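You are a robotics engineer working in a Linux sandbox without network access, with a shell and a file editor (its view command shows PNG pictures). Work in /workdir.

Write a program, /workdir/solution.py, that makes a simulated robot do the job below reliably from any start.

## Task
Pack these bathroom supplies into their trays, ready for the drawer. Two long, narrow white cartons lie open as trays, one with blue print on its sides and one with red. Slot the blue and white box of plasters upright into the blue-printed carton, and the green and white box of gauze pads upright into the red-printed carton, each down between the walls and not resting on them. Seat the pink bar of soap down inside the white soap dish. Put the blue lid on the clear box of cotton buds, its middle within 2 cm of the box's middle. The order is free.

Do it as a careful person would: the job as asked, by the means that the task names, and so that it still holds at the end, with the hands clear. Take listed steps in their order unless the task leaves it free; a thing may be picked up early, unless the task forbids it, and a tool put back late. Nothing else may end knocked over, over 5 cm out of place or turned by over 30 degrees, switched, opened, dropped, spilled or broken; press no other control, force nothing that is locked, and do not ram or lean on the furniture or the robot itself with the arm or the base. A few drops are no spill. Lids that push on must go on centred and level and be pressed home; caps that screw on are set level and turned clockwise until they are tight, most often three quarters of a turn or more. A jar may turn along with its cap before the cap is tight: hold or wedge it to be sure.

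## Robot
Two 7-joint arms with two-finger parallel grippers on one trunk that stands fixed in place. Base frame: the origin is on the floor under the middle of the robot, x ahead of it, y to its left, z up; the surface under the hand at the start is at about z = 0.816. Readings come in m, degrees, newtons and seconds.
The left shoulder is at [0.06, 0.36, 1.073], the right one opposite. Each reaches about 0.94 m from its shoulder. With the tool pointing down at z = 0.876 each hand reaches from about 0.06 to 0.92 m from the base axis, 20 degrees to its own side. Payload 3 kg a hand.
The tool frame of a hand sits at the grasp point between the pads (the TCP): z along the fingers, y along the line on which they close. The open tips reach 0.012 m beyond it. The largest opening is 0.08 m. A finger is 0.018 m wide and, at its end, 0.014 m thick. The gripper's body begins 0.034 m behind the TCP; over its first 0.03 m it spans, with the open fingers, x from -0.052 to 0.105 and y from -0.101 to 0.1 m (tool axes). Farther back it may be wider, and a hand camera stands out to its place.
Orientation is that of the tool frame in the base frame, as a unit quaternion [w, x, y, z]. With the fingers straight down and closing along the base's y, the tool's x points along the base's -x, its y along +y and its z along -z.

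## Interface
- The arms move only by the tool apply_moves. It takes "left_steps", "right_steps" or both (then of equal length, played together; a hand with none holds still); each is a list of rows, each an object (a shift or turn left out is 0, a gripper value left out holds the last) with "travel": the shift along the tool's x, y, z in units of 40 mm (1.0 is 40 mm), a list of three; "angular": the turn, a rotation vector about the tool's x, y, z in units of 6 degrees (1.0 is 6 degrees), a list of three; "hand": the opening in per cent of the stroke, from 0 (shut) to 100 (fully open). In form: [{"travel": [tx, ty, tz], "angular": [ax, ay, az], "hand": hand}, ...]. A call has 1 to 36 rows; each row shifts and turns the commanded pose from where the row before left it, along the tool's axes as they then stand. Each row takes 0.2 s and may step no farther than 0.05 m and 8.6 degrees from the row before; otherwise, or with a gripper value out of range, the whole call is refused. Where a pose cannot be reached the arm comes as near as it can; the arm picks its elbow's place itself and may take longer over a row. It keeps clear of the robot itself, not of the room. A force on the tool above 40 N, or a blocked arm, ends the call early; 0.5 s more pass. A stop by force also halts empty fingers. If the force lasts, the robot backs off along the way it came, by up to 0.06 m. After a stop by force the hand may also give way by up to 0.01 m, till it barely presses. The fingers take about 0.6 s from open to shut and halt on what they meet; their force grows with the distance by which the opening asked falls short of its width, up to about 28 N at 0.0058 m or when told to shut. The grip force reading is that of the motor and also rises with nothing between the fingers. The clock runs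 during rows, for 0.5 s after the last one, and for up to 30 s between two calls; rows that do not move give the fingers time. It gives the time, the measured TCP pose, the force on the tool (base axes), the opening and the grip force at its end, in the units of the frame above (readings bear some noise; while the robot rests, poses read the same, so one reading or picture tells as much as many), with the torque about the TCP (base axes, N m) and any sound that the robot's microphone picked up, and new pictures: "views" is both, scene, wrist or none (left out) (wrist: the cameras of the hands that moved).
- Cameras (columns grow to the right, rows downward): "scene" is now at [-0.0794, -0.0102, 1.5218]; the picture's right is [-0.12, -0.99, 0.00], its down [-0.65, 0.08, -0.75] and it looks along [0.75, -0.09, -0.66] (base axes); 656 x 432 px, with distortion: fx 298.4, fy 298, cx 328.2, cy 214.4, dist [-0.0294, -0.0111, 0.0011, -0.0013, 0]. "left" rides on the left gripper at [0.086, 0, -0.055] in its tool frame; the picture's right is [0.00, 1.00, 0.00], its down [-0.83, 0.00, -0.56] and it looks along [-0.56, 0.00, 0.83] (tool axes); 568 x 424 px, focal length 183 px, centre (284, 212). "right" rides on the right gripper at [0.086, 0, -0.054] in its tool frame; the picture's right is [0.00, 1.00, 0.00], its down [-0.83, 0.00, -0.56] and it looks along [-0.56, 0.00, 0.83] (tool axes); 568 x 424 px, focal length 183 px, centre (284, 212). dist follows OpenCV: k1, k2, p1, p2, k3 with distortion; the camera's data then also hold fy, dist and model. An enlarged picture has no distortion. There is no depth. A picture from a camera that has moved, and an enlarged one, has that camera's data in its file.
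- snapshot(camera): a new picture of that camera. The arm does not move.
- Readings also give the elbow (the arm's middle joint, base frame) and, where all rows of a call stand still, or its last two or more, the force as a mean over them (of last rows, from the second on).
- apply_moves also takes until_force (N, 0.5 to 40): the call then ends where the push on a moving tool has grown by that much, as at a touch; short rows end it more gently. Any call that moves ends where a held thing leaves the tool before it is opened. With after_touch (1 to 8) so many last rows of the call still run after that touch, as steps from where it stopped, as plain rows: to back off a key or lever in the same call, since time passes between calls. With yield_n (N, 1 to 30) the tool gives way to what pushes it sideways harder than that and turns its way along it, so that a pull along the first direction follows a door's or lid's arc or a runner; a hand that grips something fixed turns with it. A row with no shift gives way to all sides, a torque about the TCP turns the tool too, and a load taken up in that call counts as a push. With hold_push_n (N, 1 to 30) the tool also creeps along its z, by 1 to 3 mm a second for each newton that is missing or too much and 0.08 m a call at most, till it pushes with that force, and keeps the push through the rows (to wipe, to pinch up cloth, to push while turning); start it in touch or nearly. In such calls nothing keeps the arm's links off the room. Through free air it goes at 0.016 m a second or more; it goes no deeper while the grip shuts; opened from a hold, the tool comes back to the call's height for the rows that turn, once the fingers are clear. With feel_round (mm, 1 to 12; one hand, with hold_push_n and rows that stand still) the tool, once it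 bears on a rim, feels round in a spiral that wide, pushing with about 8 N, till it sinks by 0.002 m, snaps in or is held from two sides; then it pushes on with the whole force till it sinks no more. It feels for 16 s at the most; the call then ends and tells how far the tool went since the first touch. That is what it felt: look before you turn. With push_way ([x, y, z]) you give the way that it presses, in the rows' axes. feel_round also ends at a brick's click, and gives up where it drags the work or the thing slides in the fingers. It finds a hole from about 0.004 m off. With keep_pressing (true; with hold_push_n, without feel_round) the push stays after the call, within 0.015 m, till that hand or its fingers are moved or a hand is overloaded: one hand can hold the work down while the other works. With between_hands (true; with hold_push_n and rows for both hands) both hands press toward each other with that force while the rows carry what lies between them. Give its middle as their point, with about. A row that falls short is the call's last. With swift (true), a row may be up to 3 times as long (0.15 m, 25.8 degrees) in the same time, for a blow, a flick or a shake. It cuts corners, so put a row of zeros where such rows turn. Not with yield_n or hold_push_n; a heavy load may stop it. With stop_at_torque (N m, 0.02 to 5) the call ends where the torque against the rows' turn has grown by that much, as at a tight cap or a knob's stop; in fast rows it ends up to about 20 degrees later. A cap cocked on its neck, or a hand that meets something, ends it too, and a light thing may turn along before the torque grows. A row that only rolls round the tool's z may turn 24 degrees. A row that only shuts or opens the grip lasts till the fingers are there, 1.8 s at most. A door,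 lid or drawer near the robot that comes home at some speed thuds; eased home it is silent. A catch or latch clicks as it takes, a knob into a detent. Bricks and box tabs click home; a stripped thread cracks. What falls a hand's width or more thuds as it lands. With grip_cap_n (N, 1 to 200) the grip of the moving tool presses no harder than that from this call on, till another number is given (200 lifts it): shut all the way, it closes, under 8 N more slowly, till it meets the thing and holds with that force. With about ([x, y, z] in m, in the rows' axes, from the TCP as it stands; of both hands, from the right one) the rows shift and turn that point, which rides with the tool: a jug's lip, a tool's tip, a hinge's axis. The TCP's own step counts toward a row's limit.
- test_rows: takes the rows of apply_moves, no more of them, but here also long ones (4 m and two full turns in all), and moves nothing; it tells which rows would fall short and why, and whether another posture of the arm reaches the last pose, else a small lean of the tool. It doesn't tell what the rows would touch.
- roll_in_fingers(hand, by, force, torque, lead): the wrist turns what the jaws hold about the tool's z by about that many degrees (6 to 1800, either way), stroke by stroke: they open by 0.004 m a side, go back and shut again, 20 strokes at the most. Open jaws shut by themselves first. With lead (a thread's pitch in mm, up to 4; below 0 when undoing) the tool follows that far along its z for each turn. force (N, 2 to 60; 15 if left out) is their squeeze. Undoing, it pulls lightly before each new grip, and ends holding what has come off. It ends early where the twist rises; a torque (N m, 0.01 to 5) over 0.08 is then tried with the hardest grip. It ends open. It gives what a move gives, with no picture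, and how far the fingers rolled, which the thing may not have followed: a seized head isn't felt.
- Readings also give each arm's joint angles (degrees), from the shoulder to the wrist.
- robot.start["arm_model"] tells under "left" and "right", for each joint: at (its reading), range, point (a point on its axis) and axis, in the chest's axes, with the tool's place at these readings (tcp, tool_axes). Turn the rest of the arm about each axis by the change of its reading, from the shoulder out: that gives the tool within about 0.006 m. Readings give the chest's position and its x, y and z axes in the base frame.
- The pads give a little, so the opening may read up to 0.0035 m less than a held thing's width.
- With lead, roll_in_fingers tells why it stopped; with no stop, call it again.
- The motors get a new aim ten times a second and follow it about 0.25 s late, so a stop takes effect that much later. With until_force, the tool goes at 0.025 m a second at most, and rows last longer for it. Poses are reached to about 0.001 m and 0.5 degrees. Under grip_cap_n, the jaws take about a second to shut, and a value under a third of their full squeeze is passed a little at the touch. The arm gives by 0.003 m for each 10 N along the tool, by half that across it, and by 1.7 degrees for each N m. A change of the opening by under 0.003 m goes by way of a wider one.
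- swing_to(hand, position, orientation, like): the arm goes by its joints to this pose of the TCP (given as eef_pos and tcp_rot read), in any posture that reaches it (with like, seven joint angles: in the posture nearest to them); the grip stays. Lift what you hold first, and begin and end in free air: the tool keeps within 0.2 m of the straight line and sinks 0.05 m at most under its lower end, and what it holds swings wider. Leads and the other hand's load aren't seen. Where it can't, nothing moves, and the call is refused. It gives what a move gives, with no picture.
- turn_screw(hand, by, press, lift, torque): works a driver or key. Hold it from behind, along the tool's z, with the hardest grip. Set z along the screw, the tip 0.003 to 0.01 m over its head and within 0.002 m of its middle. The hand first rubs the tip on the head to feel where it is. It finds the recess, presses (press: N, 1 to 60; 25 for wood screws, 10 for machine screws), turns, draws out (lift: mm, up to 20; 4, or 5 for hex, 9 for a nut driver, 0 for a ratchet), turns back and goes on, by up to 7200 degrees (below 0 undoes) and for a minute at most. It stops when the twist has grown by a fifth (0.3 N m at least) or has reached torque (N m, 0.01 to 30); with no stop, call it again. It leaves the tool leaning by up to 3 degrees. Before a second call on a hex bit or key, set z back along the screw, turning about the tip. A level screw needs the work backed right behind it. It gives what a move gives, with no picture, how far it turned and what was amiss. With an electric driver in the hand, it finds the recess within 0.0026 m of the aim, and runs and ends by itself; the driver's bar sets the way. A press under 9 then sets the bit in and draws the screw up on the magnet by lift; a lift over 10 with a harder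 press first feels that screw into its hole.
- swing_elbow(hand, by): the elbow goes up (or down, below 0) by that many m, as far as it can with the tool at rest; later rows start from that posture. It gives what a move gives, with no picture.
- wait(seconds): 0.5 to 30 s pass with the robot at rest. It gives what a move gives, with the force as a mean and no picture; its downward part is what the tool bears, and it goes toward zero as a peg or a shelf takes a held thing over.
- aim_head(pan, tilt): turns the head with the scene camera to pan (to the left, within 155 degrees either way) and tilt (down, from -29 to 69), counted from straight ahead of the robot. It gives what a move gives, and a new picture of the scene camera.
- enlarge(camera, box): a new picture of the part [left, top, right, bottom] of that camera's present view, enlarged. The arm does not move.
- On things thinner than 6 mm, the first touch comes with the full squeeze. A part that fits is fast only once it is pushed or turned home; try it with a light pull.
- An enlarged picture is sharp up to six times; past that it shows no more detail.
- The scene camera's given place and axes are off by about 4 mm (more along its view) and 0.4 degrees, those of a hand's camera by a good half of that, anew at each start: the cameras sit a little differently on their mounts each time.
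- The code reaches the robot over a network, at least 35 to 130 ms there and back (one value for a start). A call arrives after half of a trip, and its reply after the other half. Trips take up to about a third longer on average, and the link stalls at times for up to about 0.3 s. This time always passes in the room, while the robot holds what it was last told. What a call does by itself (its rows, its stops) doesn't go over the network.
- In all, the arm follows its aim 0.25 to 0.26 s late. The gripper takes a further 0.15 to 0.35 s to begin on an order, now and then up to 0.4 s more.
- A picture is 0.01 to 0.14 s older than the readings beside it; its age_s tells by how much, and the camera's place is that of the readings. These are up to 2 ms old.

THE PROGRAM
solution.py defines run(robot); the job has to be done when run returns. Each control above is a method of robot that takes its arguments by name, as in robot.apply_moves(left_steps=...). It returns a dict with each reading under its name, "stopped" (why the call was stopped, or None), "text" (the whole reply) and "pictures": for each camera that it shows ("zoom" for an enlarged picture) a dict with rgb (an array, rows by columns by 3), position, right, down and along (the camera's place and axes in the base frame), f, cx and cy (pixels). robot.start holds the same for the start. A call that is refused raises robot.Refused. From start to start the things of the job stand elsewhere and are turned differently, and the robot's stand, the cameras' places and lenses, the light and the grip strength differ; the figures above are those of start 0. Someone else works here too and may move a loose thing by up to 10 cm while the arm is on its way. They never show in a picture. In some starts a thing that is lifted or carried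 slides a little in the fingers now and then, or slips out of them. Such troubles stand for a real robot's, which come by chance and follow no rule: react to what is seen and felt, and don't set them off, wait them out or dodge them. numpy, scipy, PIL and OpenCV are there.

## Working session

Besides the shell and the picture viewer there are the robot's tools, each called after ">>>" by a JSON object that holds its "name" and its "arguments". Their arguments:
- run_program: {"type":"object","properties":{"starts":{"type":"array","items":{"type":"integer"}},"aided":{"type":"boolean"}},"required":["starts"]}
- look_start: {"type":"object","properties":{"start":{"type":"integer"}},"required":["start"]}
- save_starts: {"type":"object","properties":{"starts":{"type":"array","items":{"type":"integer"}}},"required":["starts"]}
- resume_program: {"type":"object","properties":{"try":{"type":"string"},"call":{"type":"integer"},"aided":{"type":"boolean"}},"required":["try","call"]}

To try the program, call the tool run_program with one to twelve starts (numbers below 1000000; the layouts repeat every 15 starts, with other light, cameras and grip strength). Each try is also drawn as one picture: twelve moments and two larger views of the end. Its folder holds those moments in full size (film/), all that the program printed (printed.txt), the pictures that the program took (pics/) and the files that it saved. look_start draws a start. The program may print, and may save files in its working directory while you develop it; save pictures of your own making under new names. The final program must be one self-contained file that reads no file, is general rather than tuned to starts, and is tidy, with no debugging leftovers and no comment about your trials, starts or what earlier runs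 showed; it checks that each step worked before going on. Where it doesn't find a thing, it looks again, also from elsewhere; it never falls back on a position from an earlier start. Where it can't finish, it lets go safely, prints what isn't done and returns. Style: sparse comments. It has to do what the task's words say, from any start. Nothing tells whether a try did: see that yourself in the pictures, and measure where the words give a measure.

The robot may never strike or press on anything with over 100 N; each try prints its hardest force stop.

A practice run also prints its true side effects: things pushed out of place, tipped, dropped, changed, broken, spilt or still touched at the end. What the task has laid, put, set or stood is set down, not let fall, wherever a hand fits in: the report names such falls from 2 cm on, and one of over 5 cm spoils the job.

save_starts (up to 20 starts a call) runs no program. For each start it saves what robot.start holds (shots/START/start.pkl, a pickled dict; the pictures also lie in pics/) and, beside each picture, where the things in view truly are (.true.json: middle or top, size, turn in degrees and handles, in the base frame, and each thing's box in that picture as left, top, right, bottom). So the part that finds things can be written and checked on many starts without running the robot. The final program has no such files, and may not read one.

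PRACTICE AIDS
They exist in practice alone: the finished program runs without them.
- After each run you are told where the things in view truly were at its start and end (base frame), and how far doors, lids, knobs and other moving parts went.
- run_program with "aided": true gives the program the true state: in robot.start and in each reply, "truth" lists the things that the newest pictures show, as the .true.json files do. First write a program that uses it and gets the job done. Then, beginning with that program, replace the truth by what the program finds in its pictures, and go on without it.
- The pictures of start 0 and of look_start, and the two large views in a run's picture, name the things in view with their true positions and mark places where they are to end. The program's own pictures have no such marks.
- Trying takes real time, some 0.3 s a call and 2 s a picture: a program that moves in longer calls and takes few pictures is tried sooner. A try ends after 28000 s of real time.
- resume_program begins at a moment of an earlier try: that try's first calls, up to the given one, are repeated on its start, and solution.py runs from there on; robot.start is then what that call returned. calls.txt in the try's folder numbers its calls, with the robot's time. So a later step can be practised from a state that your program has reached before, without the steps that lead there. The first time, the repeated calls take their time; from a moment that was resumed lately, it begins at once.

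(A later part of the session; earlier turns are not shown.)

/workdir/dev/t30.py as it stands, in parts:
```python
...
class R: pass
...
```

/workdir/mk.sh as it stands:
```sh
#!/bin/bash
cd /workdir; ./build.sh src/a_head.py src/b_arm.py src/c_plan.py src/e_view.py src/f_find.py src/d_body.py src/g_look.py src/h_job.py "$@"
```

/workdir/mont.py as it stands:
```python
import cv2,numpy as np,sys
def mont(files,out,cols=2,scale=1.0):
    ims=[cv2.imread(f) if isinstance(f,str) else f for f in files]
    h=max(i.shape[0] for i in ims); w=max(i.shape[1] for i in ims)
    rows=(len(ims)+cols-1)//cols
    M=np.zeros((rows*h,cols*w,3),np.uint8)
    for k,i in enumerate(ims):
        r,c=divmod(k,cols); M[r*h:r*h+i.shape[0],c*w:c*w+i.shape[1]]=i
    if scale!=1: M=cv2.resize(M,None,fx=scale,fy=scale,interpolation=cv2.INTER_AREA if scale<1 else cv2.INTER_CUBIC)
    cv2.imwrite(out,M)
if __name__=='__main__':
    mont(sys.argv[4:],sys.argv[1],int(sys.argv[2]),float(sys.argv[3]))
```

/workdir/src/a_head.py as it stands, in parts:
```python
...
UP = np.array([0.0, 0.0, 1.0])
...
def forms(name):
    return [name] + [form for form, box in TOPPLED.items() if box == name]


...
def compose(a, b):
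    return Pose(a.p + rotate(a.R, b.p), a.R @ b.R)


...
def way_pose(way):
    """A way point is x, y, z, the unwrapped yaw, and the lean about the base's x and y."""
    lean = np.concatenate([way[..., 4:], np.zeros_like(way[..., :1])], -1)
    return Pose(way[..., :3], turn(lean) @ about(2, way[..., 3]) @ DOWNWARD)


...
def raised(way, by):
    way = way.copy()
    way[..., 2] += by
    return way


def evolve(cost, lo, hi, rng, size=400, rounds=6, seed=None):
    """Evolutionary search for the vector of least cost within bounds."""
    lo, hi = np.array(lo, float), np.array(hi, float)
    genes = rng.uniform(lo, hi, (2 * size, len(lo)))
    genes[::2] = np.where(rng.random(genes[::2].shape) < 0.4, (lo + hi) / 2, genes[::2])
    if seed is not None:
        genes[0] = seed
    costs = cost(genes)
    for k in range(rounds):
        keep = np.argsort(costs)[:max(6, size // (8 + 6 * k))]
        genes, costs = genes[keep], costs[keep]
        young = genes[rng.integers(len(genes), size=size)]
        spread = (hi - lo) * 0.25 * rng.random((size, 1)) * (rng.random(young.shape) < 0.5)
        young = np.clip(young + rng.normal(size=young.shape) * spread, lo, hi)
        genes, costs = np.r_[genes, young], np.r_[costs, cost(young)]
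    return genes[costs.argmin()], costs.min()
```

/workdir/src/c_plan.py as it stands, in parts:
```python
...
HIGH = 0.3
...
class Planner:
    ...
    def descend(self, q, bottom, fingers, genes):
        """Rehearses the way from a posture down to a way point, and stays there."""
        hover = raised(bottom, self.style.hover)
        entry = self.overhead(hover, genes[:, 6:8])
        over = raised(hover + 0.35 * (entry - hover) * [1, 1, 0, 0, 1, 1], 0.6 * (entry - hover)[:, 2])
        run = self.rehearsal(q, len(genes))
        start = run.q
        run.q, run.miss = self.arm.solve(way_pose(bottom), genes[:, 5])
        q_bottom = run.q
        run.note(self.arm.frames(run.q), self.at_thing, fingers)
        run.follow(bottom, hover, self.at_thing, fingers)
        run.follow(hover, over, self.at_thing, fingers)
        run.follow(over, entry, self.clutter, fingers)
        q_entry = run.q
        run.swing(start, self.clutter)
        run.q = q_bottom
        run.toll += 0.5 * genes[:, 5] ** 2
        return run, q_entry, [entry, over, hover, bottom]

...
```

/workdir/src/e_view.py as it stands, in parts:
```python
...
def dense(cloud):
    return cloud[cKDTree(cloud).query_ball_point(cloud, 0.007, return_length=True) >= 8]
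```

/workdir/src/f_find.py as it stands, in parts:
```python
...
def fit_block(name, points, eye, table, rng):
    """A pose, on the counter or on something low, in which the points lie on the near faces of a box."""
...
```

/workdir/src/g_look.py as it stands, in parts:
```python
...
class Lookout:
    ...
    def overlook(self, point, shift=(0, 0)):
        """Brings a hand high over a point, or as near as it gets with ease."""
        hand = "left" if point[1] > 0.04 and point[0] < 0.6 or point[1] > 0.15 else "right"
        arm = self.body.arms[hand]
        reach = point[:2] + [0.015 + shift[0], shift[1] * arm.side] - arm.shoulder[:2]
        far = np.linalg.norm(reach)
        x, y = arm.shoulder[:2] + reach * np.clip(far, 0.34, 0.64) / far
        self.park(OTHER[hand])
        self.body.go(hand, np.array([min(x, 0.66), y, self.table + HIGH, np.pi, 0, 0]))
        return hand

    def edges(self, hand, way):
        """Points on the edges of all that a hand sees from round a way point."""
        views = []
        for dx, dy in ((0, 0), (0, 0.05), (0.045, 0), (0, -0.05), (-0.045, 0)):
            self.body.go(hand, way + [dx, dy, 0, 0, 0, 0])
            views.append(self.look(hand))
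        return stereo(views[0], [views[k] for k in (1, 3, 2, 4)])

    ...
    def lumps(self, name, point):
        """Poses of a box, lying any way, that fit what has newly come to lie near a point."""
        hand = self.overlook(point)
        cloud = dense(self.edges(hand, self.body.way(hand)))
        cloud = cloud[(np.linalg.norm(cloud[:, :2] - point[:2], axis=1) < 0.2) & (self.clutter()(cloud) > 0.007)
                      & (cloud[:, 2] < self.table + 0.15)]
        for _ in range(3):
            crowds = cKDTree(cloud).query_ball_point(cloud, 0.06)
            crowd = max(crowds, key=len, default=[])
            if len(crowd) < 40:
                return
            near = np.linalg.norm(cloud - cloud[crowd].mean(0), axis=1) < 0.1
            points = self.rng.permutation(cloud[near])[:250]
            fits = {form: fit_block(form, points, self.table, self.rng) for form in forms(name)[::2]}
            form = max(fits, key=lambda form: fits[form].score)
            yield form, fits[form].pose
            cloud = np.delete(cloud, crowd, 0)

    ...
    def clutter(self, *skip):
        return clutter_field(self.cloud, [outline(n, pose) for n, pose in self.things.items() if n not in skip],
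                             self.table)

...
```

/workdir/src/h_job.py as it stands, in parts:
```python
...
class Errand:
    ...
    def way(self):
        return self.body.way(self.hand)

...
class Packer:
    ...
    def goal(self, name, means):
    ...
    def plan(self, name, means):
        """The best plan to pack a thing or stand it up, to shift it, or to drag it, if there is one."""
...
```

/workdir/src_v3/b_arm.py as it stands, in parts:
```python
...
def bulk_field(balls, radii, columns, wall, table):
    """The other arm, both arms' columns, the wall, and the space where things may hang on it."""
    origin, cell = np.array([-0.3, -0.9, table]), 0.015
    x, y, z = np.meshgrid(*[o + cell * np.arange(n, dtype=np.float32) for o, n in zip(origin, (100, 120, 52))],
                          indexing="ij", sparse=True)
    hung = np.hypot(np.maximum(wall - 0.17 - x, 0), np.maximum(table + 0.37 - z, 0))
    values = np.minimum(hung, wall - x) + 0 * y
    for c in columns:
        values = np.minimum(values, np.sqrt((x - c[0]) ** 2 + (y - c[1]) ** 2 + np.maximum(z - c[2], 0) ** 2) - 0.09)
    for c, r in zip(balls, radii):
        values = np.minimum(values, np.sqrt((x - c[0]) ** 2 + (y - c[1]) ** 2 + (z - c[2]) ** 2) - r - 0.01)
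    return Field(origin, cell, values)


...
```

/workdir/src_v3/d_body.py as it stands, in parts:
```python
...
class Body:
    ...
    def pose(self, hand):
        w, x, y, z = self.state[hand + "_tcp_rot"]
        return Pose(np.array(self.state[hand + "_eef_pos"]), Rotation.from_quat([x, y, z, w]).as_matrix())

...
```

```bash
cd /workdir && cat src/h_job.py; cat build.sh; cat dev/spy.py dev/drop.py dev/boxes.py
```

```text
# ---------------------------------------------------------------- the job

ORDER = ("soap", "lid", "gauze", "plasters")
ATTEMPTS = 10
# Shifts along and across a seat, for one try after another at lowering a thing into it.
RETRIES = ((0, 0), (0.002, 0.002), (-0.002, -0.002), (0, 0.004), (0, -0.004))


class Errand:
    """Takes one thing to its goal along a plan."""

    def __init__(self, lookout, plan):
        self.lookout, self.body, self.rng, self.plan = lookout, lookout.body, lookout.rng, plan
        self.name, self.hand, self.style = plan.name, plan.hand, plan.style
        self.held, self.grip_view, self.lifted = None, None, False

    def way(self):
        return self.body.way(self.hand)

    def load(self):
        return compose(self.body.pose(self.hand), self.held)

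    def holding(self):
        return self.held is not None and abs(self.body.width(self.hand) - SIZE[self.name][1]) < 0.006

    def sight(self, pose, margin):
        view = self.lookout.look(self.hand, outline(self.name, pose, margin), fingers=SIZE[self.name][1] > 0.03)
        return self.lookout.masked(view, self.name)

    def track(self):
        """Where the thing lies now; it must not have moved much."""
        things = self.lookout.things
        was = things[self.name]
        askew = tilt_of(was) > DEG
        freedom = np.add(level_freedom(0.008, 7), askew * np.array([0, 0, 0.003, 4 * DEG, 4 * DEG, 0]))
        fit = refine(self.name, was, [self.sight(was, 0.02)], freedom, self.rng)
        step = compose(inverse(self.plan.thing), fit.pose)
        if fit.score < SURE[self.name] - 0.22 or np.linalg.norm(step.p[:2]) > 0.007 or abs(heading(step.R)) > 6 * DEG:
            raise Setback("it is not where it was")
        if fit.score > SURE[self.name] - 0.1:
            things[self.name] = fit.pose
        return things[self.name]

    def enter(self, opening):
        self.lookout.park(OTHER[self.hand])
        self.body.grip(self.hand, opening)
        self.body.swing(self.hand, self.plan.approach[0], self.plan.q_entry)

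    def drag(self):
        body, hand = self.body, self.hand
        _, *path, press = self.plan.approach
        self.enter(0)
        body.go(hand, *path)
        self.track()
        body.go(hand, raised(press, 0.015), pace=0.01)
        for _ in range(4):
            if not body.feel(hand, raised(self.way(), -0.025), 3):
                raise Setback("the fingers did not meet it")
            body.feel(hand, raised(self.way() + self.plan.drag / 4, -0.0015), 12)
            thing = self.lookout.things[self.name]
            self.lookout.things[self.name] = Pose(thing.p + self.plan.drag[:3] / 4, thing.R)

    def pick(self):
        body, hand, plan = self.body, self.hand, self.plan
        _, *path, grasp = plan.approach
        self.enter(self.style.opening)
        for pace in (0.035, 0.012):
            body.go(hand, *path, pace=pace)
            tool, held = plan.grasp(self.track(), plan.pick_genes[None])
            grasp = pose_way(tool, grasp[3])[0]
            path = [raised(grasp, self.style.low)]
        if body.feel(hand, grasp, 5) and self.way()[2] > grasp[2] + 0.004:
            raise Setback("a finger met something on the way down")
        self.held = Pose(held.p[0], held.R[0])
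        body.grip(hand, 0, self.style.squeeze)
        if not self.holding():
            raise Setback("the grip missed")
        thing = self.load()
        self.grip_view = self.sight(thing, 0.015), thing
        fit = refine(self.name, thing, self.grip_view[:1], (0.03, 0.001, 0, 0, 0, 0), self.rng)
        if fit.score > SURE[self.name] - 0.1 and np.linalg.norm(fit.pose.p - thing.p) > 0.01:
            raise Setback("the grip is off its mark")
        body.go(hand, raised(grasp, 0.012), pace=0.006)
        self.lifted = True

    def check_hold(self):
        """Measures how the thing sits in the fingers, as it may have slid."""
        if not self.holding():
            raise Setback("it is no longer in the fingers")
        thing = self.load()
        views = [self.sight(thing, 0.02)]
        same, slid = (refine(self.name, thing, views, freedom, self.rng, self.grip_view) for freedom in
                      (np.zeros(6), (0.016, 0.0003, 0.02, 0.3 * DEG, 25 * DEG, 0.3 * DEG)))
        shift = np.linalg.norm(outline(self.name, slid.pose) - outline(self.name, thing), axis=1).max()
        if slid.score > max(same.score + 0.05, 0.4) and shift > 0.002:
            self.held = compose(inverse(self.body.pose(self.hand)), slid.pose)
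        elif max(same.score, slid.score) < 0.25:
            raise Setback("it has shifted in the fingers")

    def carry(self, watch=True):
        """Lifts the thing and brings it over its goal."""
        for part in (slice(2), slice(-1)):
            if watch:
                self.check_hold()
            path = self.plan.plan_carry(self.body.joints(self.hand), self.way(), self.held)
            self.body.go(self.hand, *path[part], pace=0.02)
            self.plan.carry_genes[-3:] = 0

    def aim(self):
        """The way point at which the thing, as it is now held, is at its goal."""
        self.check_hold()
        genes = np.r_[0, self.plan.carry_genes[1:]]
        return self.plan.seat(self.held, genes[None], self.way()[3])[0]

    def check_home(self):
        name = HOME[self.name]
        home = self.lookout.things[name]
        view = self.lookout.look(self.hand, outline(name, home, 0.025)).without([outline(self.name, self.load(), 0.003)])
        fit = refine(name, home, [view], level_freedom(0.003, 2), self.rng)
        if fit.share > 0.12 and fit.score < SURE[name] - 0.2:
            raise Setback(f"the {name} is not where it was")

    def lower(self, seat):
        """Lowers the thing into its seat; true if it went all the way."""
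        body, hand = self.body, self.hand
        if self.name == "lid":
            near, *hook = self.plan.plan_hook(body.joints(hand), body.way(hand, seat[3]), self.held, seat)
            body.go(hand, near, pace=0.005)
            met = body.press(hand, hook, 14, 0.002) or body.feel(hand, raised(hook[-1], -0.01), 5, 0.002)
            return met and self.way()[2] < seat[2] + 0.004
        body.go(hand, raised(seat, self.style.drop - 0.012), pace=0.005)
        met = body.feel(hand, raised(seat, -0.008 * (self.name in BOXES)), 3.5, 0.003)
        return (met or self.name == "soap") and self.way()[2] < seat[2] + 0.012

    def deliver(self):
        self.carry()
        if self.name in TOPPLED or self.plan.means == "shift":
            self.body.go(self.hand, raised(self.aim(), self.style.drop), pace=0.01)
            return self.set_down()
        for shift in RETRIES[:2 if self.name == "lid" else None]:
            seat = self.aim()
            self.check_home()
            if self.lower(seat + np.r_[self.plan.goal.R[:, :2] @ shift, 0, 0, 0]):
                return self.release()
            self.body.go(self.hand, raised(self.way(), 0.012), raised(seat, self.style.drop), pace=0.006)
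        raise Setback("it would not go into its seat")

    def release(self):
        self.lookout.record(*stances(self.name, self.load())[0])
        self.held = None
        self.body.grip(self.hand, self.body.width(self.hand) + (0.01 if self.name == "soap" else 0.025))

    def set_down(self):
        """Lowers the thing till something bears it, and lets go."""
        fall = outline(self.name, self.load())[:, 2].min() - self.lookout.table
        self.body.feel(self.hand, raised(self.way(), -fall - 0.008), 3.5)
        self.release()

    def put_back(self):
        if np.linalg.norm((self.load().p - self.plan.thing.p)[:2]) > 0.015:
            self.plan.divert(self.lookout.free_spot(self.name))
            with noted(f"Putting back the {self.name}"):
                self.carry(watch=False)
        if self.holding():
            self.set_down()

    def withdraw(self):
        """Lets go safely and takes the hand out of the way."""
        body, hand = self.body, self.hand
        if self.holding():
            with noted(f"Setting down the {self.name}"):
                self.put_back()
        if self.held is not None:
            self.release()
        if self.way()[2] < self.lookout.table + HIGH - 0.03:
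            body.play({hand: [raised(self.way(), 0.055)]}, 0.01)
            self.plan.clutter = self.lookout.clutter()
            body.play({hand: self.plan.plan_leave(body.joints(hand), self.way(), body.width(hand))})
        body.grip(hand, STROKE)
        self.lookout.park(hand)


class Packer:
    """Works through the job, and takes up afresh whatever it doesn't see done."""

    def __init__(self, robot):
        self.body, self.rng = Body(robot), np.random.default_rng(0)
        self.lookout = Lookout(self.body, self.rng)
        self.things, self.done, self.unchecked = self.lookout.things, set(), set()
        self.attempts, self.grasps, self.in_vain = Counter(), defaultdict(Counter), defaultdict(set)

    def prepare(self):
        self.lookout.calibrate()
        tiles = self.lookout.survey()
        for name in (*BOXES, *CARTONS, "bud box", "lid", "soap", "dish"):
            self.lookout.find(name, tiles)
        self.lookout.scan()

    def goal(self, name, means):
        if means == "shift":
            spot = self.lookout.free_spot(name).p
            return Pose(np.r_[spot[:2], self.lookout.rest(name)], about(2, self.rng.uniform(60, 120) * DEG))
        if name in TOPPLED:
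            return self.lookout.free_spot(name)
        home = self.things[HOME[name]]
        return Pose(np.r_[home.p[:2], self.lookout.table + SEATED[name]], home.R)

    def plan(self, name, means):
        """The best plan to pack a thing or stand it up, to shift it, or to drag it, if there is one."""
        lookout, plans = self.lookout, []
        lying = lookout.form(name), self.things[lookout.form(name)]
        if means != "pack" and not toppled(*lying) and (name in BOXES or means == "shift"):
            return None
        for (form, thing), (hand, arm) in itertools.product(stances(*lying), self.body.arms.items()):
            goal = thing if means == "drag" else self.goal(form, means)
            if all(np.linalg.norm((pose.p - arm.shoulder)[:2]) < 0.9 for pose in (thing, goal)):
                planner = Planner(arm, form, thing, goal, means, lookout.rooms(name, hand), lookout.table, self.rng)
                q, effort = lookout.parking(hand)[1], min((4 if name == "soap" else 3) + self.attempts[name], 6)
                plans.append(planner.plan_drag(q, lookout.first_seen[name].p[0]) if means == "drag" else
                             planner.plan_job(q, effort, self.grasps[form, hand]))
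        return min((plan for plan in plans if np.isfinite(plan.cost)), key=lambda plan: plan.cost, default=None)

    def located(self, name):
        found = all(self.lookout.form(n) or self.lookout.find(n) for n in (name, HOME[name]))
        self.attempts[name] += 0 if found else 4
        return found

    def choose(self, names):
        """The first plan with room to spare, or else the roomiest, by the most direct means not yet tried in vain."""
        names = list(filter(self.located, names))
        for means in ("pack", "shift", "drag"):
            plans = []
            for plan in filter(None, (self.plan(name, means) for name in names if means not in self.in_vain[name])):
                if plan.gap > 0.006:
                    return plan
                plans.append(plan)
            if plans:
                return max(plans, key=lambda plan: plan.gap)
        self.in_vain.clear()
        return None

    def verify(self, name):
        """Looks afresh whether a thing is packed."""
        lookout, home = self.lookout, HOME[name]
        self.done.discard(name)
        if not lookout.find(name) or name not in self.things:
            return
        thing = self.things[name]
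        seated = abs(thing.p[2] - lookout.table - SEATED[name]) < 0.004 and tilt_of(thing) < 8 * DEG
        if name == "lid" and seated and lookout.over_home(name, thing):
            self.things[home] = lookout.settled(home, thing)
        elif not lookout.find(home):
            return
        if seated and lookout.over_home(name, thing):
            self.done.add(name)

    def attempt(self, plan):
        name, errand = TOPPLED.get(plan.name, plan.name), Errand(self.lookout, plan)
        self.lookout.record(plan.name, plan.thing)
        self.attempts[name] += 1
        self.unchecked = set(self.done)
        try:
            with noted(f"The {plan.name}"):
                if plan.means == "drag":
                    errand.drag()
                else:
                    self.grasps[plan.name, plan.hand][bool(plan.pick_genes[0] > 0)] += 1
                    errand.pick()
                    errand.deliver()
        finally:
            errand.withdraw()
        self.verify(name)
        form = self.lookout.form(name)
        stayed = form and not errand.lifted and np.linalg.norm(self.things[form].p - plan.thing.p) < 0.012
        self.in_vain[name] = self.in_vain[name] | {plan.means} if stayed else set()

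    def step(self):
        """Packs one thing or checks one again; false when nothing is left to do."""
        names = [name for name in ORDER if name not in self.done and self.attempts[name] < ATTEMPTS]
        plan = self.choose(names)
        if plan:
            self.attempt(plan)
        elif names:
            self.attempts.update(names)
        elif self.unchecked:
            self.verify(self.unchecked.pop())
        else:
            return False
        return True

    def work(self):
        for _ in range(len(ORDER) * (ATTEMPTS + 3)):
            with noted("Looking or moving"):
                if not self.step():
                    return


def run(robot):
    packer = Packer(robot)
    for _ in range(3):
        with noted("Getting ready"):
            packer.prepare()
            packer.work()
            break
    with noted("Parking"):
        packer.lookout.park(*HANDS)
    for name in ORDER:
        print(f"{name} -> {HOME[name]}: {'done' if name in packer.done else 'NOT DONE'}")
#!/bin/bash
# usage: build.sh parts...
cd /workdir; for f in "$@"; do cat $f; echo; done | python3 -c "
import sys,re
s=sys.stdin.read(); s=re.sub(r'\n{4,}','\n\n\n',s).rstrip('\n')+'\n'; open('solution.py','w').write(s)"
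python3 -m py_compile solution.py && wc -l solution.py

# ---- dev only: logging
import pickle, time, inspect as _inspect, traceback
OUT = open('out.txt', 'w')
_print = print
def print(*a): _print(*a); _print('>>', *a, file=OUT, flush=True)
def say(*a): _print(*a, file=OUT, flush=True)
np.set_printoptions(precision=1, suppress=True, linewidth=200)
NAMES = {'box of plasters': 'plasters', 'box of gauze pads': 'gauze', 'cotton bud box lid': 'lid', 'bar of soap': 'soap', 'cotton bud box': 'bud box', 'soap dish': 'dish'}
LOG = []; TRUE = {}; OTHERS = {}; K = []; NCALL = [0]; PIC = [0]
def where():
    out, name = [], ''
    for f in _inspect.stack(0)[2:]:
        if f.function in ('inspect', 'inspect_toppled', 'lumps', 'survey', 'calibrate', 'scan', 'track', 'pick', 'check_hold', 'check_home', 'lower', 'withdraw', 'carry', 'look_round', 'guesses', 'release', 'put_back', 'drag'):
            L = f.frame.f_locals; return f.function + ' ' + str(L.get('name') or getattr(L.get('self'), 'name', ''))
    return ''
_call = Body.call
def call(self, control, **a):
    r = _call(self, control, **a); NCALL[0] += 1; tag = where().strip()
    for o in r.get('truth') or []:
        n = NAMES.get(o['name'])
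        if o['name'] == 'toothpaste box' and 'centre' in o and K:
            cs = [k for k in CARTONS if k in TRUE] if all(k in TRUE for k in CARTONS) else []
            if cs: n = min(cs, key=lambda k: np.linalg.norm(np.array(TRUE[k]['centre']) - o['centre']))
            elif all(k in K[0].things for k in CARTONS): n = min(CARTONS, key=lambda k: np.linalg.norm(K[0].things[k].p - o['centre']))
        if n == 'dish' and 'centre' not in o: o = dict(o, centre=[*o['top'][:2], 0.828])
        if n and 'centre' in o:
            if n in TRUE and np.linalg.norm(np.array(TRUE[n]['centre']) - o['centre']) > 0.0025 and not (ERR and TOPPLED.get(ERR[0].name, ERR[0].name) == n and ERR[0].held is not None):
                say('   MOVED', n, TRUE[n]['centre'], TRUE[n]['yaw'], '->', o['centre'], o['yaw'], o.get('tilt'), 'at', tag, self.state['time'])
            TRUE[n] = dict(o, seen=len(LOG))
    for cam, p in (r.get('pictures') or {}).items():
        cam = a.get('camera', cam)
        if cam in HANDS: p = dict(p, position=compose(self.pose(cam), self.mounts[cam]).p)
        LOG.append(dict(tag=tag, cam=cam, pic=p, call=NCALL[0], fix=self.fixes[cam].copy(), true=dict(TRUE), things={n: tuple(p) for n, p in K[0].things.items()} if K else {},
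                        state={k: v for k, v in self.state.items() if k not in ('pictures', 'text', 'arm_model', 'truth')}))
    if r.get('stopped') and 'as much as was asked' not in r['stopped']: say('   STOP', tag, 'call', NCALL[0], r['stopped'][:110])
    return r
Body.call = call
spy_drag = lambda s, r: f"F {s.body.state[s.hand + '_force']} went {(s.way() - s.plan.approach[-1])[:3] * 1e3}"
def off(n, p):
    if n in TOPPLED and p is not None and TOPPLED[n] in TRUE:
        o = TRUE[TOPPLED[n]]; return f"err {(p.p - o['centre']) @ p.R * 1e3} {wrap(heading(p.R @ STANCE[n].T) - o['yaw'] * DEG, np.pi) / DEG:.1f} tilt {np.arccos(p.R[2, 0]) / DEG:.0f}/{o.get('tilt')}"
    if n not in TRUE or p is None: return ''
    o = TRUE[n]; R = about(2, o['yaw'] * DEG)
    return f"err {(p.p - o['centre']) @ R * 1e3} {wrap(heading(p.R) - o['yaw'] * DEG, np.pi) / DEG:.1f} tilt {tilt_of(p) / DEG:.0f}/{o.get('tilt')}" + ('' if o['seen'] == len(LOG) - 1 else ' (old)')
FITS = []; ERR = []
_refine = refine
def refine(*a):
    f = _refine(*a); FITS.append(f); return f
def spy(cls, method, after):
    old = getattr(cls, method)
    def new(self, *a, **k):
        del FITS[:]; t = time.process_time()
        try: r = old(self, *a, **k)
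        except Setback as e:
            say(f'  {method} failed #{len(LOG) - 1} call {NCALL[0]}:', e, [f'{f.score:.2f}/{f.share:.2f}' for f in FITS[-3:]]); raise
        say(f'  {method} #{len(LOG) - 1} c{NCALL[0]}', after(self, r, *a, **k), ' '.join(f'{f.score:.2f}/{f.share:.2f}' for f in FITS[-2:])); del FITS[:]
        return r
    setattr(cls, method, new)
def insp(s, r, n, g, *a):
    form, fit = r; ok = fit.score > SURE[form] and fit.share > 0.35
    return f"{form} {'' if ok else 'NONE '}{(fit.pose.p * 1e3).round()} {off(form, fit.pose)} fit {fit.score:.2f}/{fit.share:.2f} | " + (' '.join(f'{f.score:.2f}' for f in FITS[:4]) + ' |' if len(FITS) == 5 else '')
spy(Lookout, 'inspect', insp)
spy(Lookout, 'inspect_toppled', insp)
_fb = fit_block
def fit_block(n, pts, *a):
    f = _fb(n, pts, *a); say(f'     block #{len(LOG) - 1}', n, len(pts), f'{f.score:.2f}', off(n, f.pose)); return f
spy(Lookout, 'calibrate', lambda s, r: f"table {s.table:.4f}")
spy(Lookout, 'scan', lambda s, r: f"wall {s.wall:.3f} {len(s.cloud)}")
spy(Errand, 'track', lambda s, r: off(s.name, r))
spy(Errand, 'pick', lambda s, r: f"w {s.body.width(s.hand)} t {s.body.state['time']}")
spy(Errand, 'check_hold', lambda s, r: off(s.name, compose(s.body.pose(s.hand), s.held)) + f" held {s.held.p * 1e3}")
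spy(Errand, 'drag', spy_drag)
spy(Errand, 'check_home', lambda s, r: '')
spy(Errand, 'lower', lambda s, r, seat: f"{r} miss {(s.way() - seat)[:3] * 1e3}")
spy(Packer, 'verify', lambda s, r, n: f"{n} {'DONE' if n in s.done else 'UNDONE'} t {s.body.state['time']}")
spy(Packer, 'plan', lambda s, r, n, *a, **k: f"PLAN {a[0]} {r.name if r else n} " + ('NONE' if r is None else f"DRAG {r.hand} cost {r.cost:.1f} gap {r.gap * 1e3:.0f} {r.drag[:2] * 1e3} way {r.approach[-1][3:] / DEG}" if r.means == 'drag' else f"{r.hand} cost {r.cost:.1f} gap {r.gap * 1e3:.0f} grasp {r.pick_genes[[1, 2, 4]] / DEG} {r.pick_genes[[3, 8]] * 1e3} askew {tilt_of(r.thing) / DEG:.0f} lean {r.approach[-1][4:] / DEG} tilt {r.carry_genes[2:4] / DEG} creep {r.carry_genes[11:13] * 1e3}"))
_cal = calibrate
def calibrate(*a):
    r = _cal(*a); say('  cal', r[0] * 1e3, round(r[1], 4), r[2]); return r
_init, _einit = Packer.__init__, Errand.__init__
def init(self, robot): _init(self, robot); K.append(self)
def einit(self, *a): _einit(self, *a); ERR[:] = [self]
Packer.__init__, Errand.__init__ = init, einit
_run = run
def run(robot):
    try: _run(robot)
    except Exception: say(traceback.format_exc()); raise
    finally:
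        say('END t', K[0].body.state['time'], 'cpu %.0f' % time.process_time(), 'pics', len(LOG), 'calls', NCALL[0])
        pickle.dump(LOG, open('log.pkl', 'wb'))
        L = K[0].lookout; pickle.dump(dict(table=L.table, wall=L.wall, cloud=L.cloud, fixes=K[0].body.fixes, first={n: tuple(p) for n, p in L.first_seen.items()}, start={k: v for k, v in robot.start.items()}), open('room.pkl', 'wb'))

# ---- dev only: let things go in mid carry
DROPPED = Counter(); TIMES = 1; STAGE = {}; DR = np.random.default_rng()
WHICH = ('soap', 'lid', 'gauze', 'plasters')
_call2 = Body.call
def call2(self, control, **a):
    key = next((k for k in a if k.endswith('_steps')), None)
    if control == 'apply_moves' and ERR and ERR[0].name in WHICH and DROPPED[ERR[0].name] < TIMES and ERR[0].plan.means == 'pack' and any(f.function == 'carry' for f in _inspect.stack(0)):
        n = ERR[0].name; STAGE[n] = STAGE.get(n, 0) + 1
        if STAGE[n] >= 2:
            DROPPED[n] += 1; STAGE[n] = 0; K[0].attempts[n] = 0; rows = a[key]; k = int(DR.integers(0, max(len(rows) - 4, 1)))
            rows[k]['hand'] = min(100, (self.width(ERR[0].hand) + 0.012) / 0.0008); rows = rows[:k + 5]
            r = _call2(self, control, **{key: rows + [{}] * 3}); self.call('apply_moves', **{key: [{'hand': 0}]}) if n == 'lid' else 0
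            say('   DROP', n, 'row', k, 'of', len(a[key]), self.state[ERR[0].hand + '_eef_pos'])
            return dict(r, stopped='the held thing left the tool (dev)')
    return _call2(self, control, **a)
Body.call = call2

ORDER = ("gauze", "plasters"); TIMES = 3
def work(self):
    for _ in range(60):
        with noted("Looking or moving"):
            if not self.step(): return
Packer.work = work
```

View /workdir/start0/pics/000_scene.png

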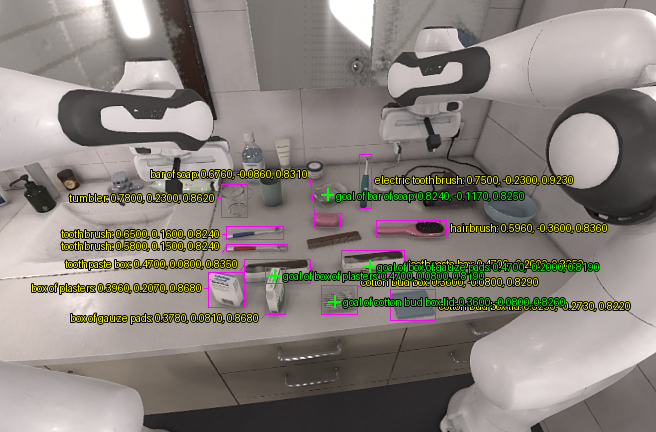

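```bash
cd /workdir && cat dev/t32.py dev/t33.py dev/sum.sh dev/sum2.sh; ls runs | tail -30; ls shots | head -40; nproc; df -h /workdir | tail -1
```

```text
exec(open('/workdir/dev/t30.py').read().split("if __name__")[0])
from mont import mont
rng=np.random.default_rng(0)
def tool(e):
    w,x,y,z=e['state'][e['cam']+'_tcp_rot']; return Pose(np.array(e['state'][e['cam']+'_eef_pos']),Rotation.from_quat([x,y,z,w]).as_matrix())
def mk(e): return View(e['pic'],e['fix']).without(place(tool(e),h) for h in hand_hulls(e['state'][e['cam']+'_grip_width']))
def lying(e,box): return next((n,Pose(*p)) for n,p in e['things'].items() if TOPPLED.get(n,n)==box)
if __name__=='__main__':
  ims=[]
  for run,idx,ref,box in (('036_start17',(75,76,143),143,'gauze'),('036_start17',(52,53),54,'gauze'),('034_start16',(94,95,96),96,'plasters'),('036_start17',(122,123),124,'plasters'),('036_start18',(337,338),339,'gauze')):
    P,L=packer(run,0); form,pose=lying(L[ref],box); views=[mk(L[i]) for i in idx]
    fit=refine(form,pose,views[:2],[0.004]*3+[6*DEG]*3,rng); print(run,form,'%.2f'%fit.score,(fit.pose.p-L[ref]['true'][box]['centre'])*1e3)
    for i,v in zip(idx,views):
        print('  ',i,*['%.2f*%.1f=%.2f'%(s,w,r(nudged(fit.pose,np.zeros((1,6))))[0]) for s,w,r in print_rater(form,fit.pose,v,0.0018,None)],sep='  ')
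        for patch in PRINT[form]:
            pts,ink=printed(patch._replace(area=np.array(patch.area)+[-6,6,-6,6]),0.0005,0.0012); axes=STANCE[form].T@patch.axes; pts=pts@axes.T
            eye=compose(inverse(fit.pose),v.pose).p; m=pts.mean((0,1))
            if axes[:,2]@(eye-m)/np.linalg.norm(eye-m)<0.25 or pts.shape[0]<150: continue
            W=fit.pose.p+pts@fit.pose.R.T
            a=v.sample(v.rgb.astype(np.float32),W)[...,::-1]; d=v.sample(log_colour(v,fit.pose.p,0.0008)@np.float32(patch.ink),W); d=d-np.nanmedian(d)
            g=lambda x: np.dstack([np.clip(180-x*110/max(ink.max(),0.3),0,255)]*3)
            im=np.nan_to_num(np.concatenate([a,g(d),g(ink-np.median(ink))],1)).astype(np.uint8); im=cv2.copyMakeBorder(im,0,240-im.shape[0],0,470-im.shape[1],0)
            cv2.putText(im,str(i),(3,236),0,0.5,(0,255,255)); ims.append(im)
  mont(ims[:20],'view/a.png',4,0.8)
exec(open('/workdir/dev/t32.py').read().split("if __name__")[0])
import os
def groups(run):
    P,L=packer(run,0); out=[]; i=0
    while i<len(L)-6:
        if L[i]['tag'].startswith('lumps') and all(L[i+k]['tag'].startswith('lumps') for k in range(5)):
            box=L[i]['tag'].split()[1]; c=np.array(L[i+4]['true'][box]['centre'])
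            for j in range(i+5,min(i+10,len(L)-1),2):
                if L[j]['tag'].startswith('inspect_t') and L[j+1]['tag'].startswith('inspect_t') and np.linalg.norm(tool(L[i]).p[:2]-c[:2])<0.16 and all(np.linalg.norm(mk(L[k]).project(c)/[568,424]-0.5)<0.2 for k in (j,j+1)):
                    out.append((run,i,j,box)); break
            i+=5
        else: i+=1
    return out
def cloud_of(run,i,box):
    f=f'/tmp/cl_{run}_{i}.pkl'
    if not os.path.exists(f):
        P,L=packer(run,i); V=[mk(L[i+k]) for k in range(5)]
        pickle.dump(dense(stereo(V[0],[V[k] for k in (1,3,2,4)])),open(f,'wb'))
    return pickle.load(open(f,'rb'))
if __name__=='__main__':
  for run in sys.argv[1:]:
    for run,i,j,box in groups(run):
        P,L=packer(run,i); K=P.lookout; cloud=cloud_of(run,i,box); c=np.array(L[j]['true'][box]['centre']); point=tool(L[i]).p
        cloud = cloud[(np.linalg.norm(cloud[:, :2] - point[:2], axis=1) < 0.2) & (K.clutter()(cloud) > 0.007) & (cloud[:, 2] < K.table + 0.15)]
        crowd=max(cKDTree(cloud).query_ball_point(cloud,0.06),key=len); near=np.linalg.norm(cloud-cloud[crowd].mean(0),axis=1)<0.1
        pts=rng.permutation(cloud[near])[:200]; t=time.time()
        fits={f:fit_block(f,pts,mk(L[i]).pose.p,K.table,rng) for f in forms(box)[::2]}; t1=time.time()-t
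        form=max(fits,key=lambda f:fits[f].score); guess=fits[form].pose
        V=iter([mk(L[j]),mk(L[j+1])]); K.close_look=lambda *a: next(V); t=time.time()
        f2,fit=K.inspect_toppled(form,guess,np.zeros(2))
        print(run,i,near.sum(),*['%.2f/%.0f'%(f.score,np.linalg.norm(f.pose.p-c)*1e3) for f in fits.values()],'|',f2,'%.2f'%fit.score,(fit.pose.p-c)*1e3,'askew %.0f'%(tilt_of(fit.pose)/DEG),'t %.0f %.0f'%(t1,time.time()-t),flush=True)
#!/bin/bash
# usage: sum.sh run-prefix
for d in $(ls -dv /workdir/runs/$1_*); do echo "== $(basename $d)"; grep -E "DROP|DRAG|drag #|inspect.*(toppled|face)|MOVED|STOP|failed|NONE|UNDONE|NOT DONE|END|False|Trace|Error|>> [A-Z]" $d/out.txt | grep -vE "at (release|lower|withdraw) (soap|lid)|left the tool|pick failed" | cut -c1-170; done
#!/bin/bash
for d in $(ls -dv /workdir/runs/$1_*); do echo "== $(basename $d)"; sed -n '/scan #/,$p' $d/out.txt | grep -E "DROP|PLAN.*(lying|NONE|shift|drag)|drag #|inspect_toppled|pick #.*w 0.0[3-9]|STOP|failed|NOT DONE|END|False|Trace|Error|>> [A-Z]|MOVED (blue|red|bud|dish)" | grep -vE "left the tool|pick failed" | sed -E 's/ \|.*//; s/ tilt \[.*//' | cut -c1-170; done
022_start3
023_start3
024_start3
025_start1
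026_start1
027_start10
027_start8
027_start9
028_start1
029_start11
029_start12
029_start13
029_start14
029_start3
029_start8
030_start12
031_start15
031_start16
031_start17
031_start27
032_start12
033_start12
034_start15
034_start16
034_start17
035_start17
036_start16
036_start17
036_start18
036_start20
0
1
10
11
12
13
14
2
3
4
5
6
7
8
9
2
/dev/vda        252G  7.2G   74G   9% /
```

```bash
cd /workdir && python3 - <<'E'
import re
def sub(f,a,b,n=1):
    s=open(f).read(); assert s.count(a)>=1,(f,a); open(f,'w').write(s.replace(a,b) if n==0 else s.replace(a,b,n))
sub('src/g_look.py','''            fits = {form: fit_block(form, points, self.table, self.rng) for form in forms(name)[::2]}''',
'''            fits = {form: fit_block(form, points, eye, self.table, self.rng) for form in forms(name)[::2]}''')
sub('src/g_look.py','''        cloud = dense(self.edges(hand, self.body.way(hand)))
        cloud = cloud[(np.linalg.norm(cloud[:, :2] - point[:2], axis=1) < 0.2) & (self.clutter()(cloud) > 0.007)
                      & (cloud[:, 2] < self.table + 0.15)]''',
'''        eye = compose(self.body.pose(hand), self.body.mounts[hand]).p
        cloud = dense(self.edges(hand, self.body.way(hand)))
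        cloud = cloud[(np.linalg.norm(cloud[:, :2] - point[:2], axis=1) < 0.2) & (self.clutter()(cloud) > 0.007)
                      & (np.abs(cloud[:, 2] - self.table - 0.075) < 0.068) & (cloud[:, 0] < self.wall - 0.03)]''')
sub('src/g_look.py','''np.array([min(x, 0.66), y, self.table + HIGH, np.pi, 0, 0])''','''np.array([min(x, 0.66), np.clip(y, -0.6, 0.6), self.table + HIGH, np.pi, 0, 0])''')
sub('src/b_arm.py','''    """The other arm, both arms' columns, the wall, and the space where things may hang on it."""''',
'''    """The other arm, both arms' columns, the walls, and the space where things may hang on the far one."""''')
sub('src/b_arm.py','values = np.minimum(hung, wall - x) + 0 * y','values = np.minimum(np.minimum(hung, wall - x), 0.87 - np.abs(y))')
sub('src/a_head.py','''def evolve(''','''def backed(way, by):
    """Raised along the plane between the fingers."""
    y = way_pose(way).R[..., 1]
    return way + by * (UP - y * y[..., 2:]) / (1 - y[..., 2:] ** 2) @ np.eye(3, 6)


def evolve(''')
sub('src/c_plan.py','hover = raised(bottom, self.style.hover)','hover = backed(bottom, self.style.hover)')
sub('src/h_job.py','path = [raised(grasp, self.style.low)]','path = [backed(grasp, self.style.low)]')
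sub('src/h_job.py','''            goal = thing if means == "drag" else self.goal(form, means)
            if all(np.linalg.norm((pose.p - arm.shoulder)[:2]) < 0.9 for pose in (thing, goal)):''',
'''            goal = thing if means == "drag" else self.goal(form, means)
            near = all(np.linalg.norm((pose.p - arm.shoulder)[:2]) < 0.9 for pose in (thing, goal))
            if near and (means, hand) not in self.in_vain[name]:''')
sub('src/h_job.py','(self.plan(name, means) for name in names if means not in self.in_vain[name])','(self.plan(name, means) for name in names)')
sub('src/h_job.py','self.in_vain[name] | {plan.means} if','self.in_vain[name] | {(plan.means, plan.hand)} if')
s=open('dev/t32.py').read()
head,rest=s.split("if __name__=='__main__':")
open('dev/common.py','w').write(head)
open('dev/t32.py','w').write("exec(open('/workdir/dev/common.py').read())\nif __name__=='__main__':"+rest.replace('240-im','270-im').replace('470-im','500-im'))
s=open('dev/t33.py').read().split('\n',1)[1]
open('dev/t33.py','w').write("exec(open('/workdir/dev/common.py').read())\n"+s)
E
./mk.sh; cat dev/t30.py | head -30; python3 dev/t32.py
```

```text
1682 solution.py
import sys,pickle,time
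sys.path.insert(0,'/workdir')
exec(''.join(open(f'/workdir/src/{n}.py').read() for n in ('a_head','b_arm','c_plan','e_view','f_find','d_body','g_look','h_job')))
np.set_printoptions(precision=1,suppress=True,linewidth=200)
class R: pass
def packer(run,i):
    room=pickle.load(open(f'/workdir/runs/{run}/room.pkl','rb')); L=pickle.load(open(f'/workdir/runs/{run}/log.pkl','rb'))
    r=R(); r.start=room['start']; P=Packer(r); P.body.fixes.update(room['fixes'])
    P.lookout.table,P.lookout.wall,P.lookout.cloud=room['table'],room['wall'],room['cloud']
    P.things.update({n:Pose(*p) for n,p in L[i]['things'].items()}); P.lookout.first_seen.update({n:Pose(*p) for n,p in room['first'].items()})
    return P,L
def show(r):
    return 'NONE' if r is None else f"{r.name} {r.hand} cost {r.cost:.1f} gap {r.gap*1e3:.0f} askew {tilt_of(r.thing)/DEG:.0f} lean {r.approach[-1][4:]/DEG}" + (f" grasp {r.pick_genes[[1,2,4]]/DEG} {r.pick_genes[[3,8]]*1e3}" if r.means!='drag' else f' {r.drag[:2]*1e3}')
if __name__=='__main__':
    for spec in sys.argv[1:]:
        run,i,name,*modes=spec.split(',')
        P,L=packer(run,int(i)); P.attempts[name]=1
        for m in modes or ('pack','shift'):
            t=time.time(); print(spec,m,show(P.plan(name,m)),'%.0fs'%(time.time()-t),flush=True)
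036_start17 gauze lying right up 0.64 [ 1.5  0.9 -1.5]
    75  1.00*1.7=0.63  1.00*2.2=0.83  1.00*0.8=0.69
    76  1.00*1.8=0.31  1.00*1.7=0.72  1.00*0.9=0.67
    143  1.00*1.7=0.67  1.00*0.8=0.71
036_start17 gauze lying left up 0.75 [ 0.5  0.3 -1.2]
    52  1.00*1.7=0.66  1.00*1.9=0.84  1.00*0.9=0.69
    53  1.00*1.8=0.77  1.00*0.9=0.75
034_start16 plasters lying left up 0.78 [ 1.   0.8 -0.2]
    94  1.00*1.6=0.84  1.00*0.8=0.70
    95  1.00*1.8=0.81  1.00*1.8=0.83  1.00*0.9=0.59
    96  1.00*2.0=0.66  1.00*1.0=0.63
036_start17 plasters lying right up 0.60 [-0.3 -1.3 -0.2]
    122  1.00*1.3=0.80  1.00*0.7=0.74  1.00*0.5=0.49  1.00*2.7=0.50  1.00*0.3=0.54
    123  1.00*1.9=0.51  1.00*0.9=0.81
036_start18 gauze lying right up 0.61 [ 0.4 -1.  -0.4]
    337  1.00*1.9=0.34  1.00*1.3=0.64  1.00*0.9=0.79
    338  1.00*0.6=0.79  1.00*0.3=0.77  1.00*1.7=0.61  1.00*0.8=0.75
```

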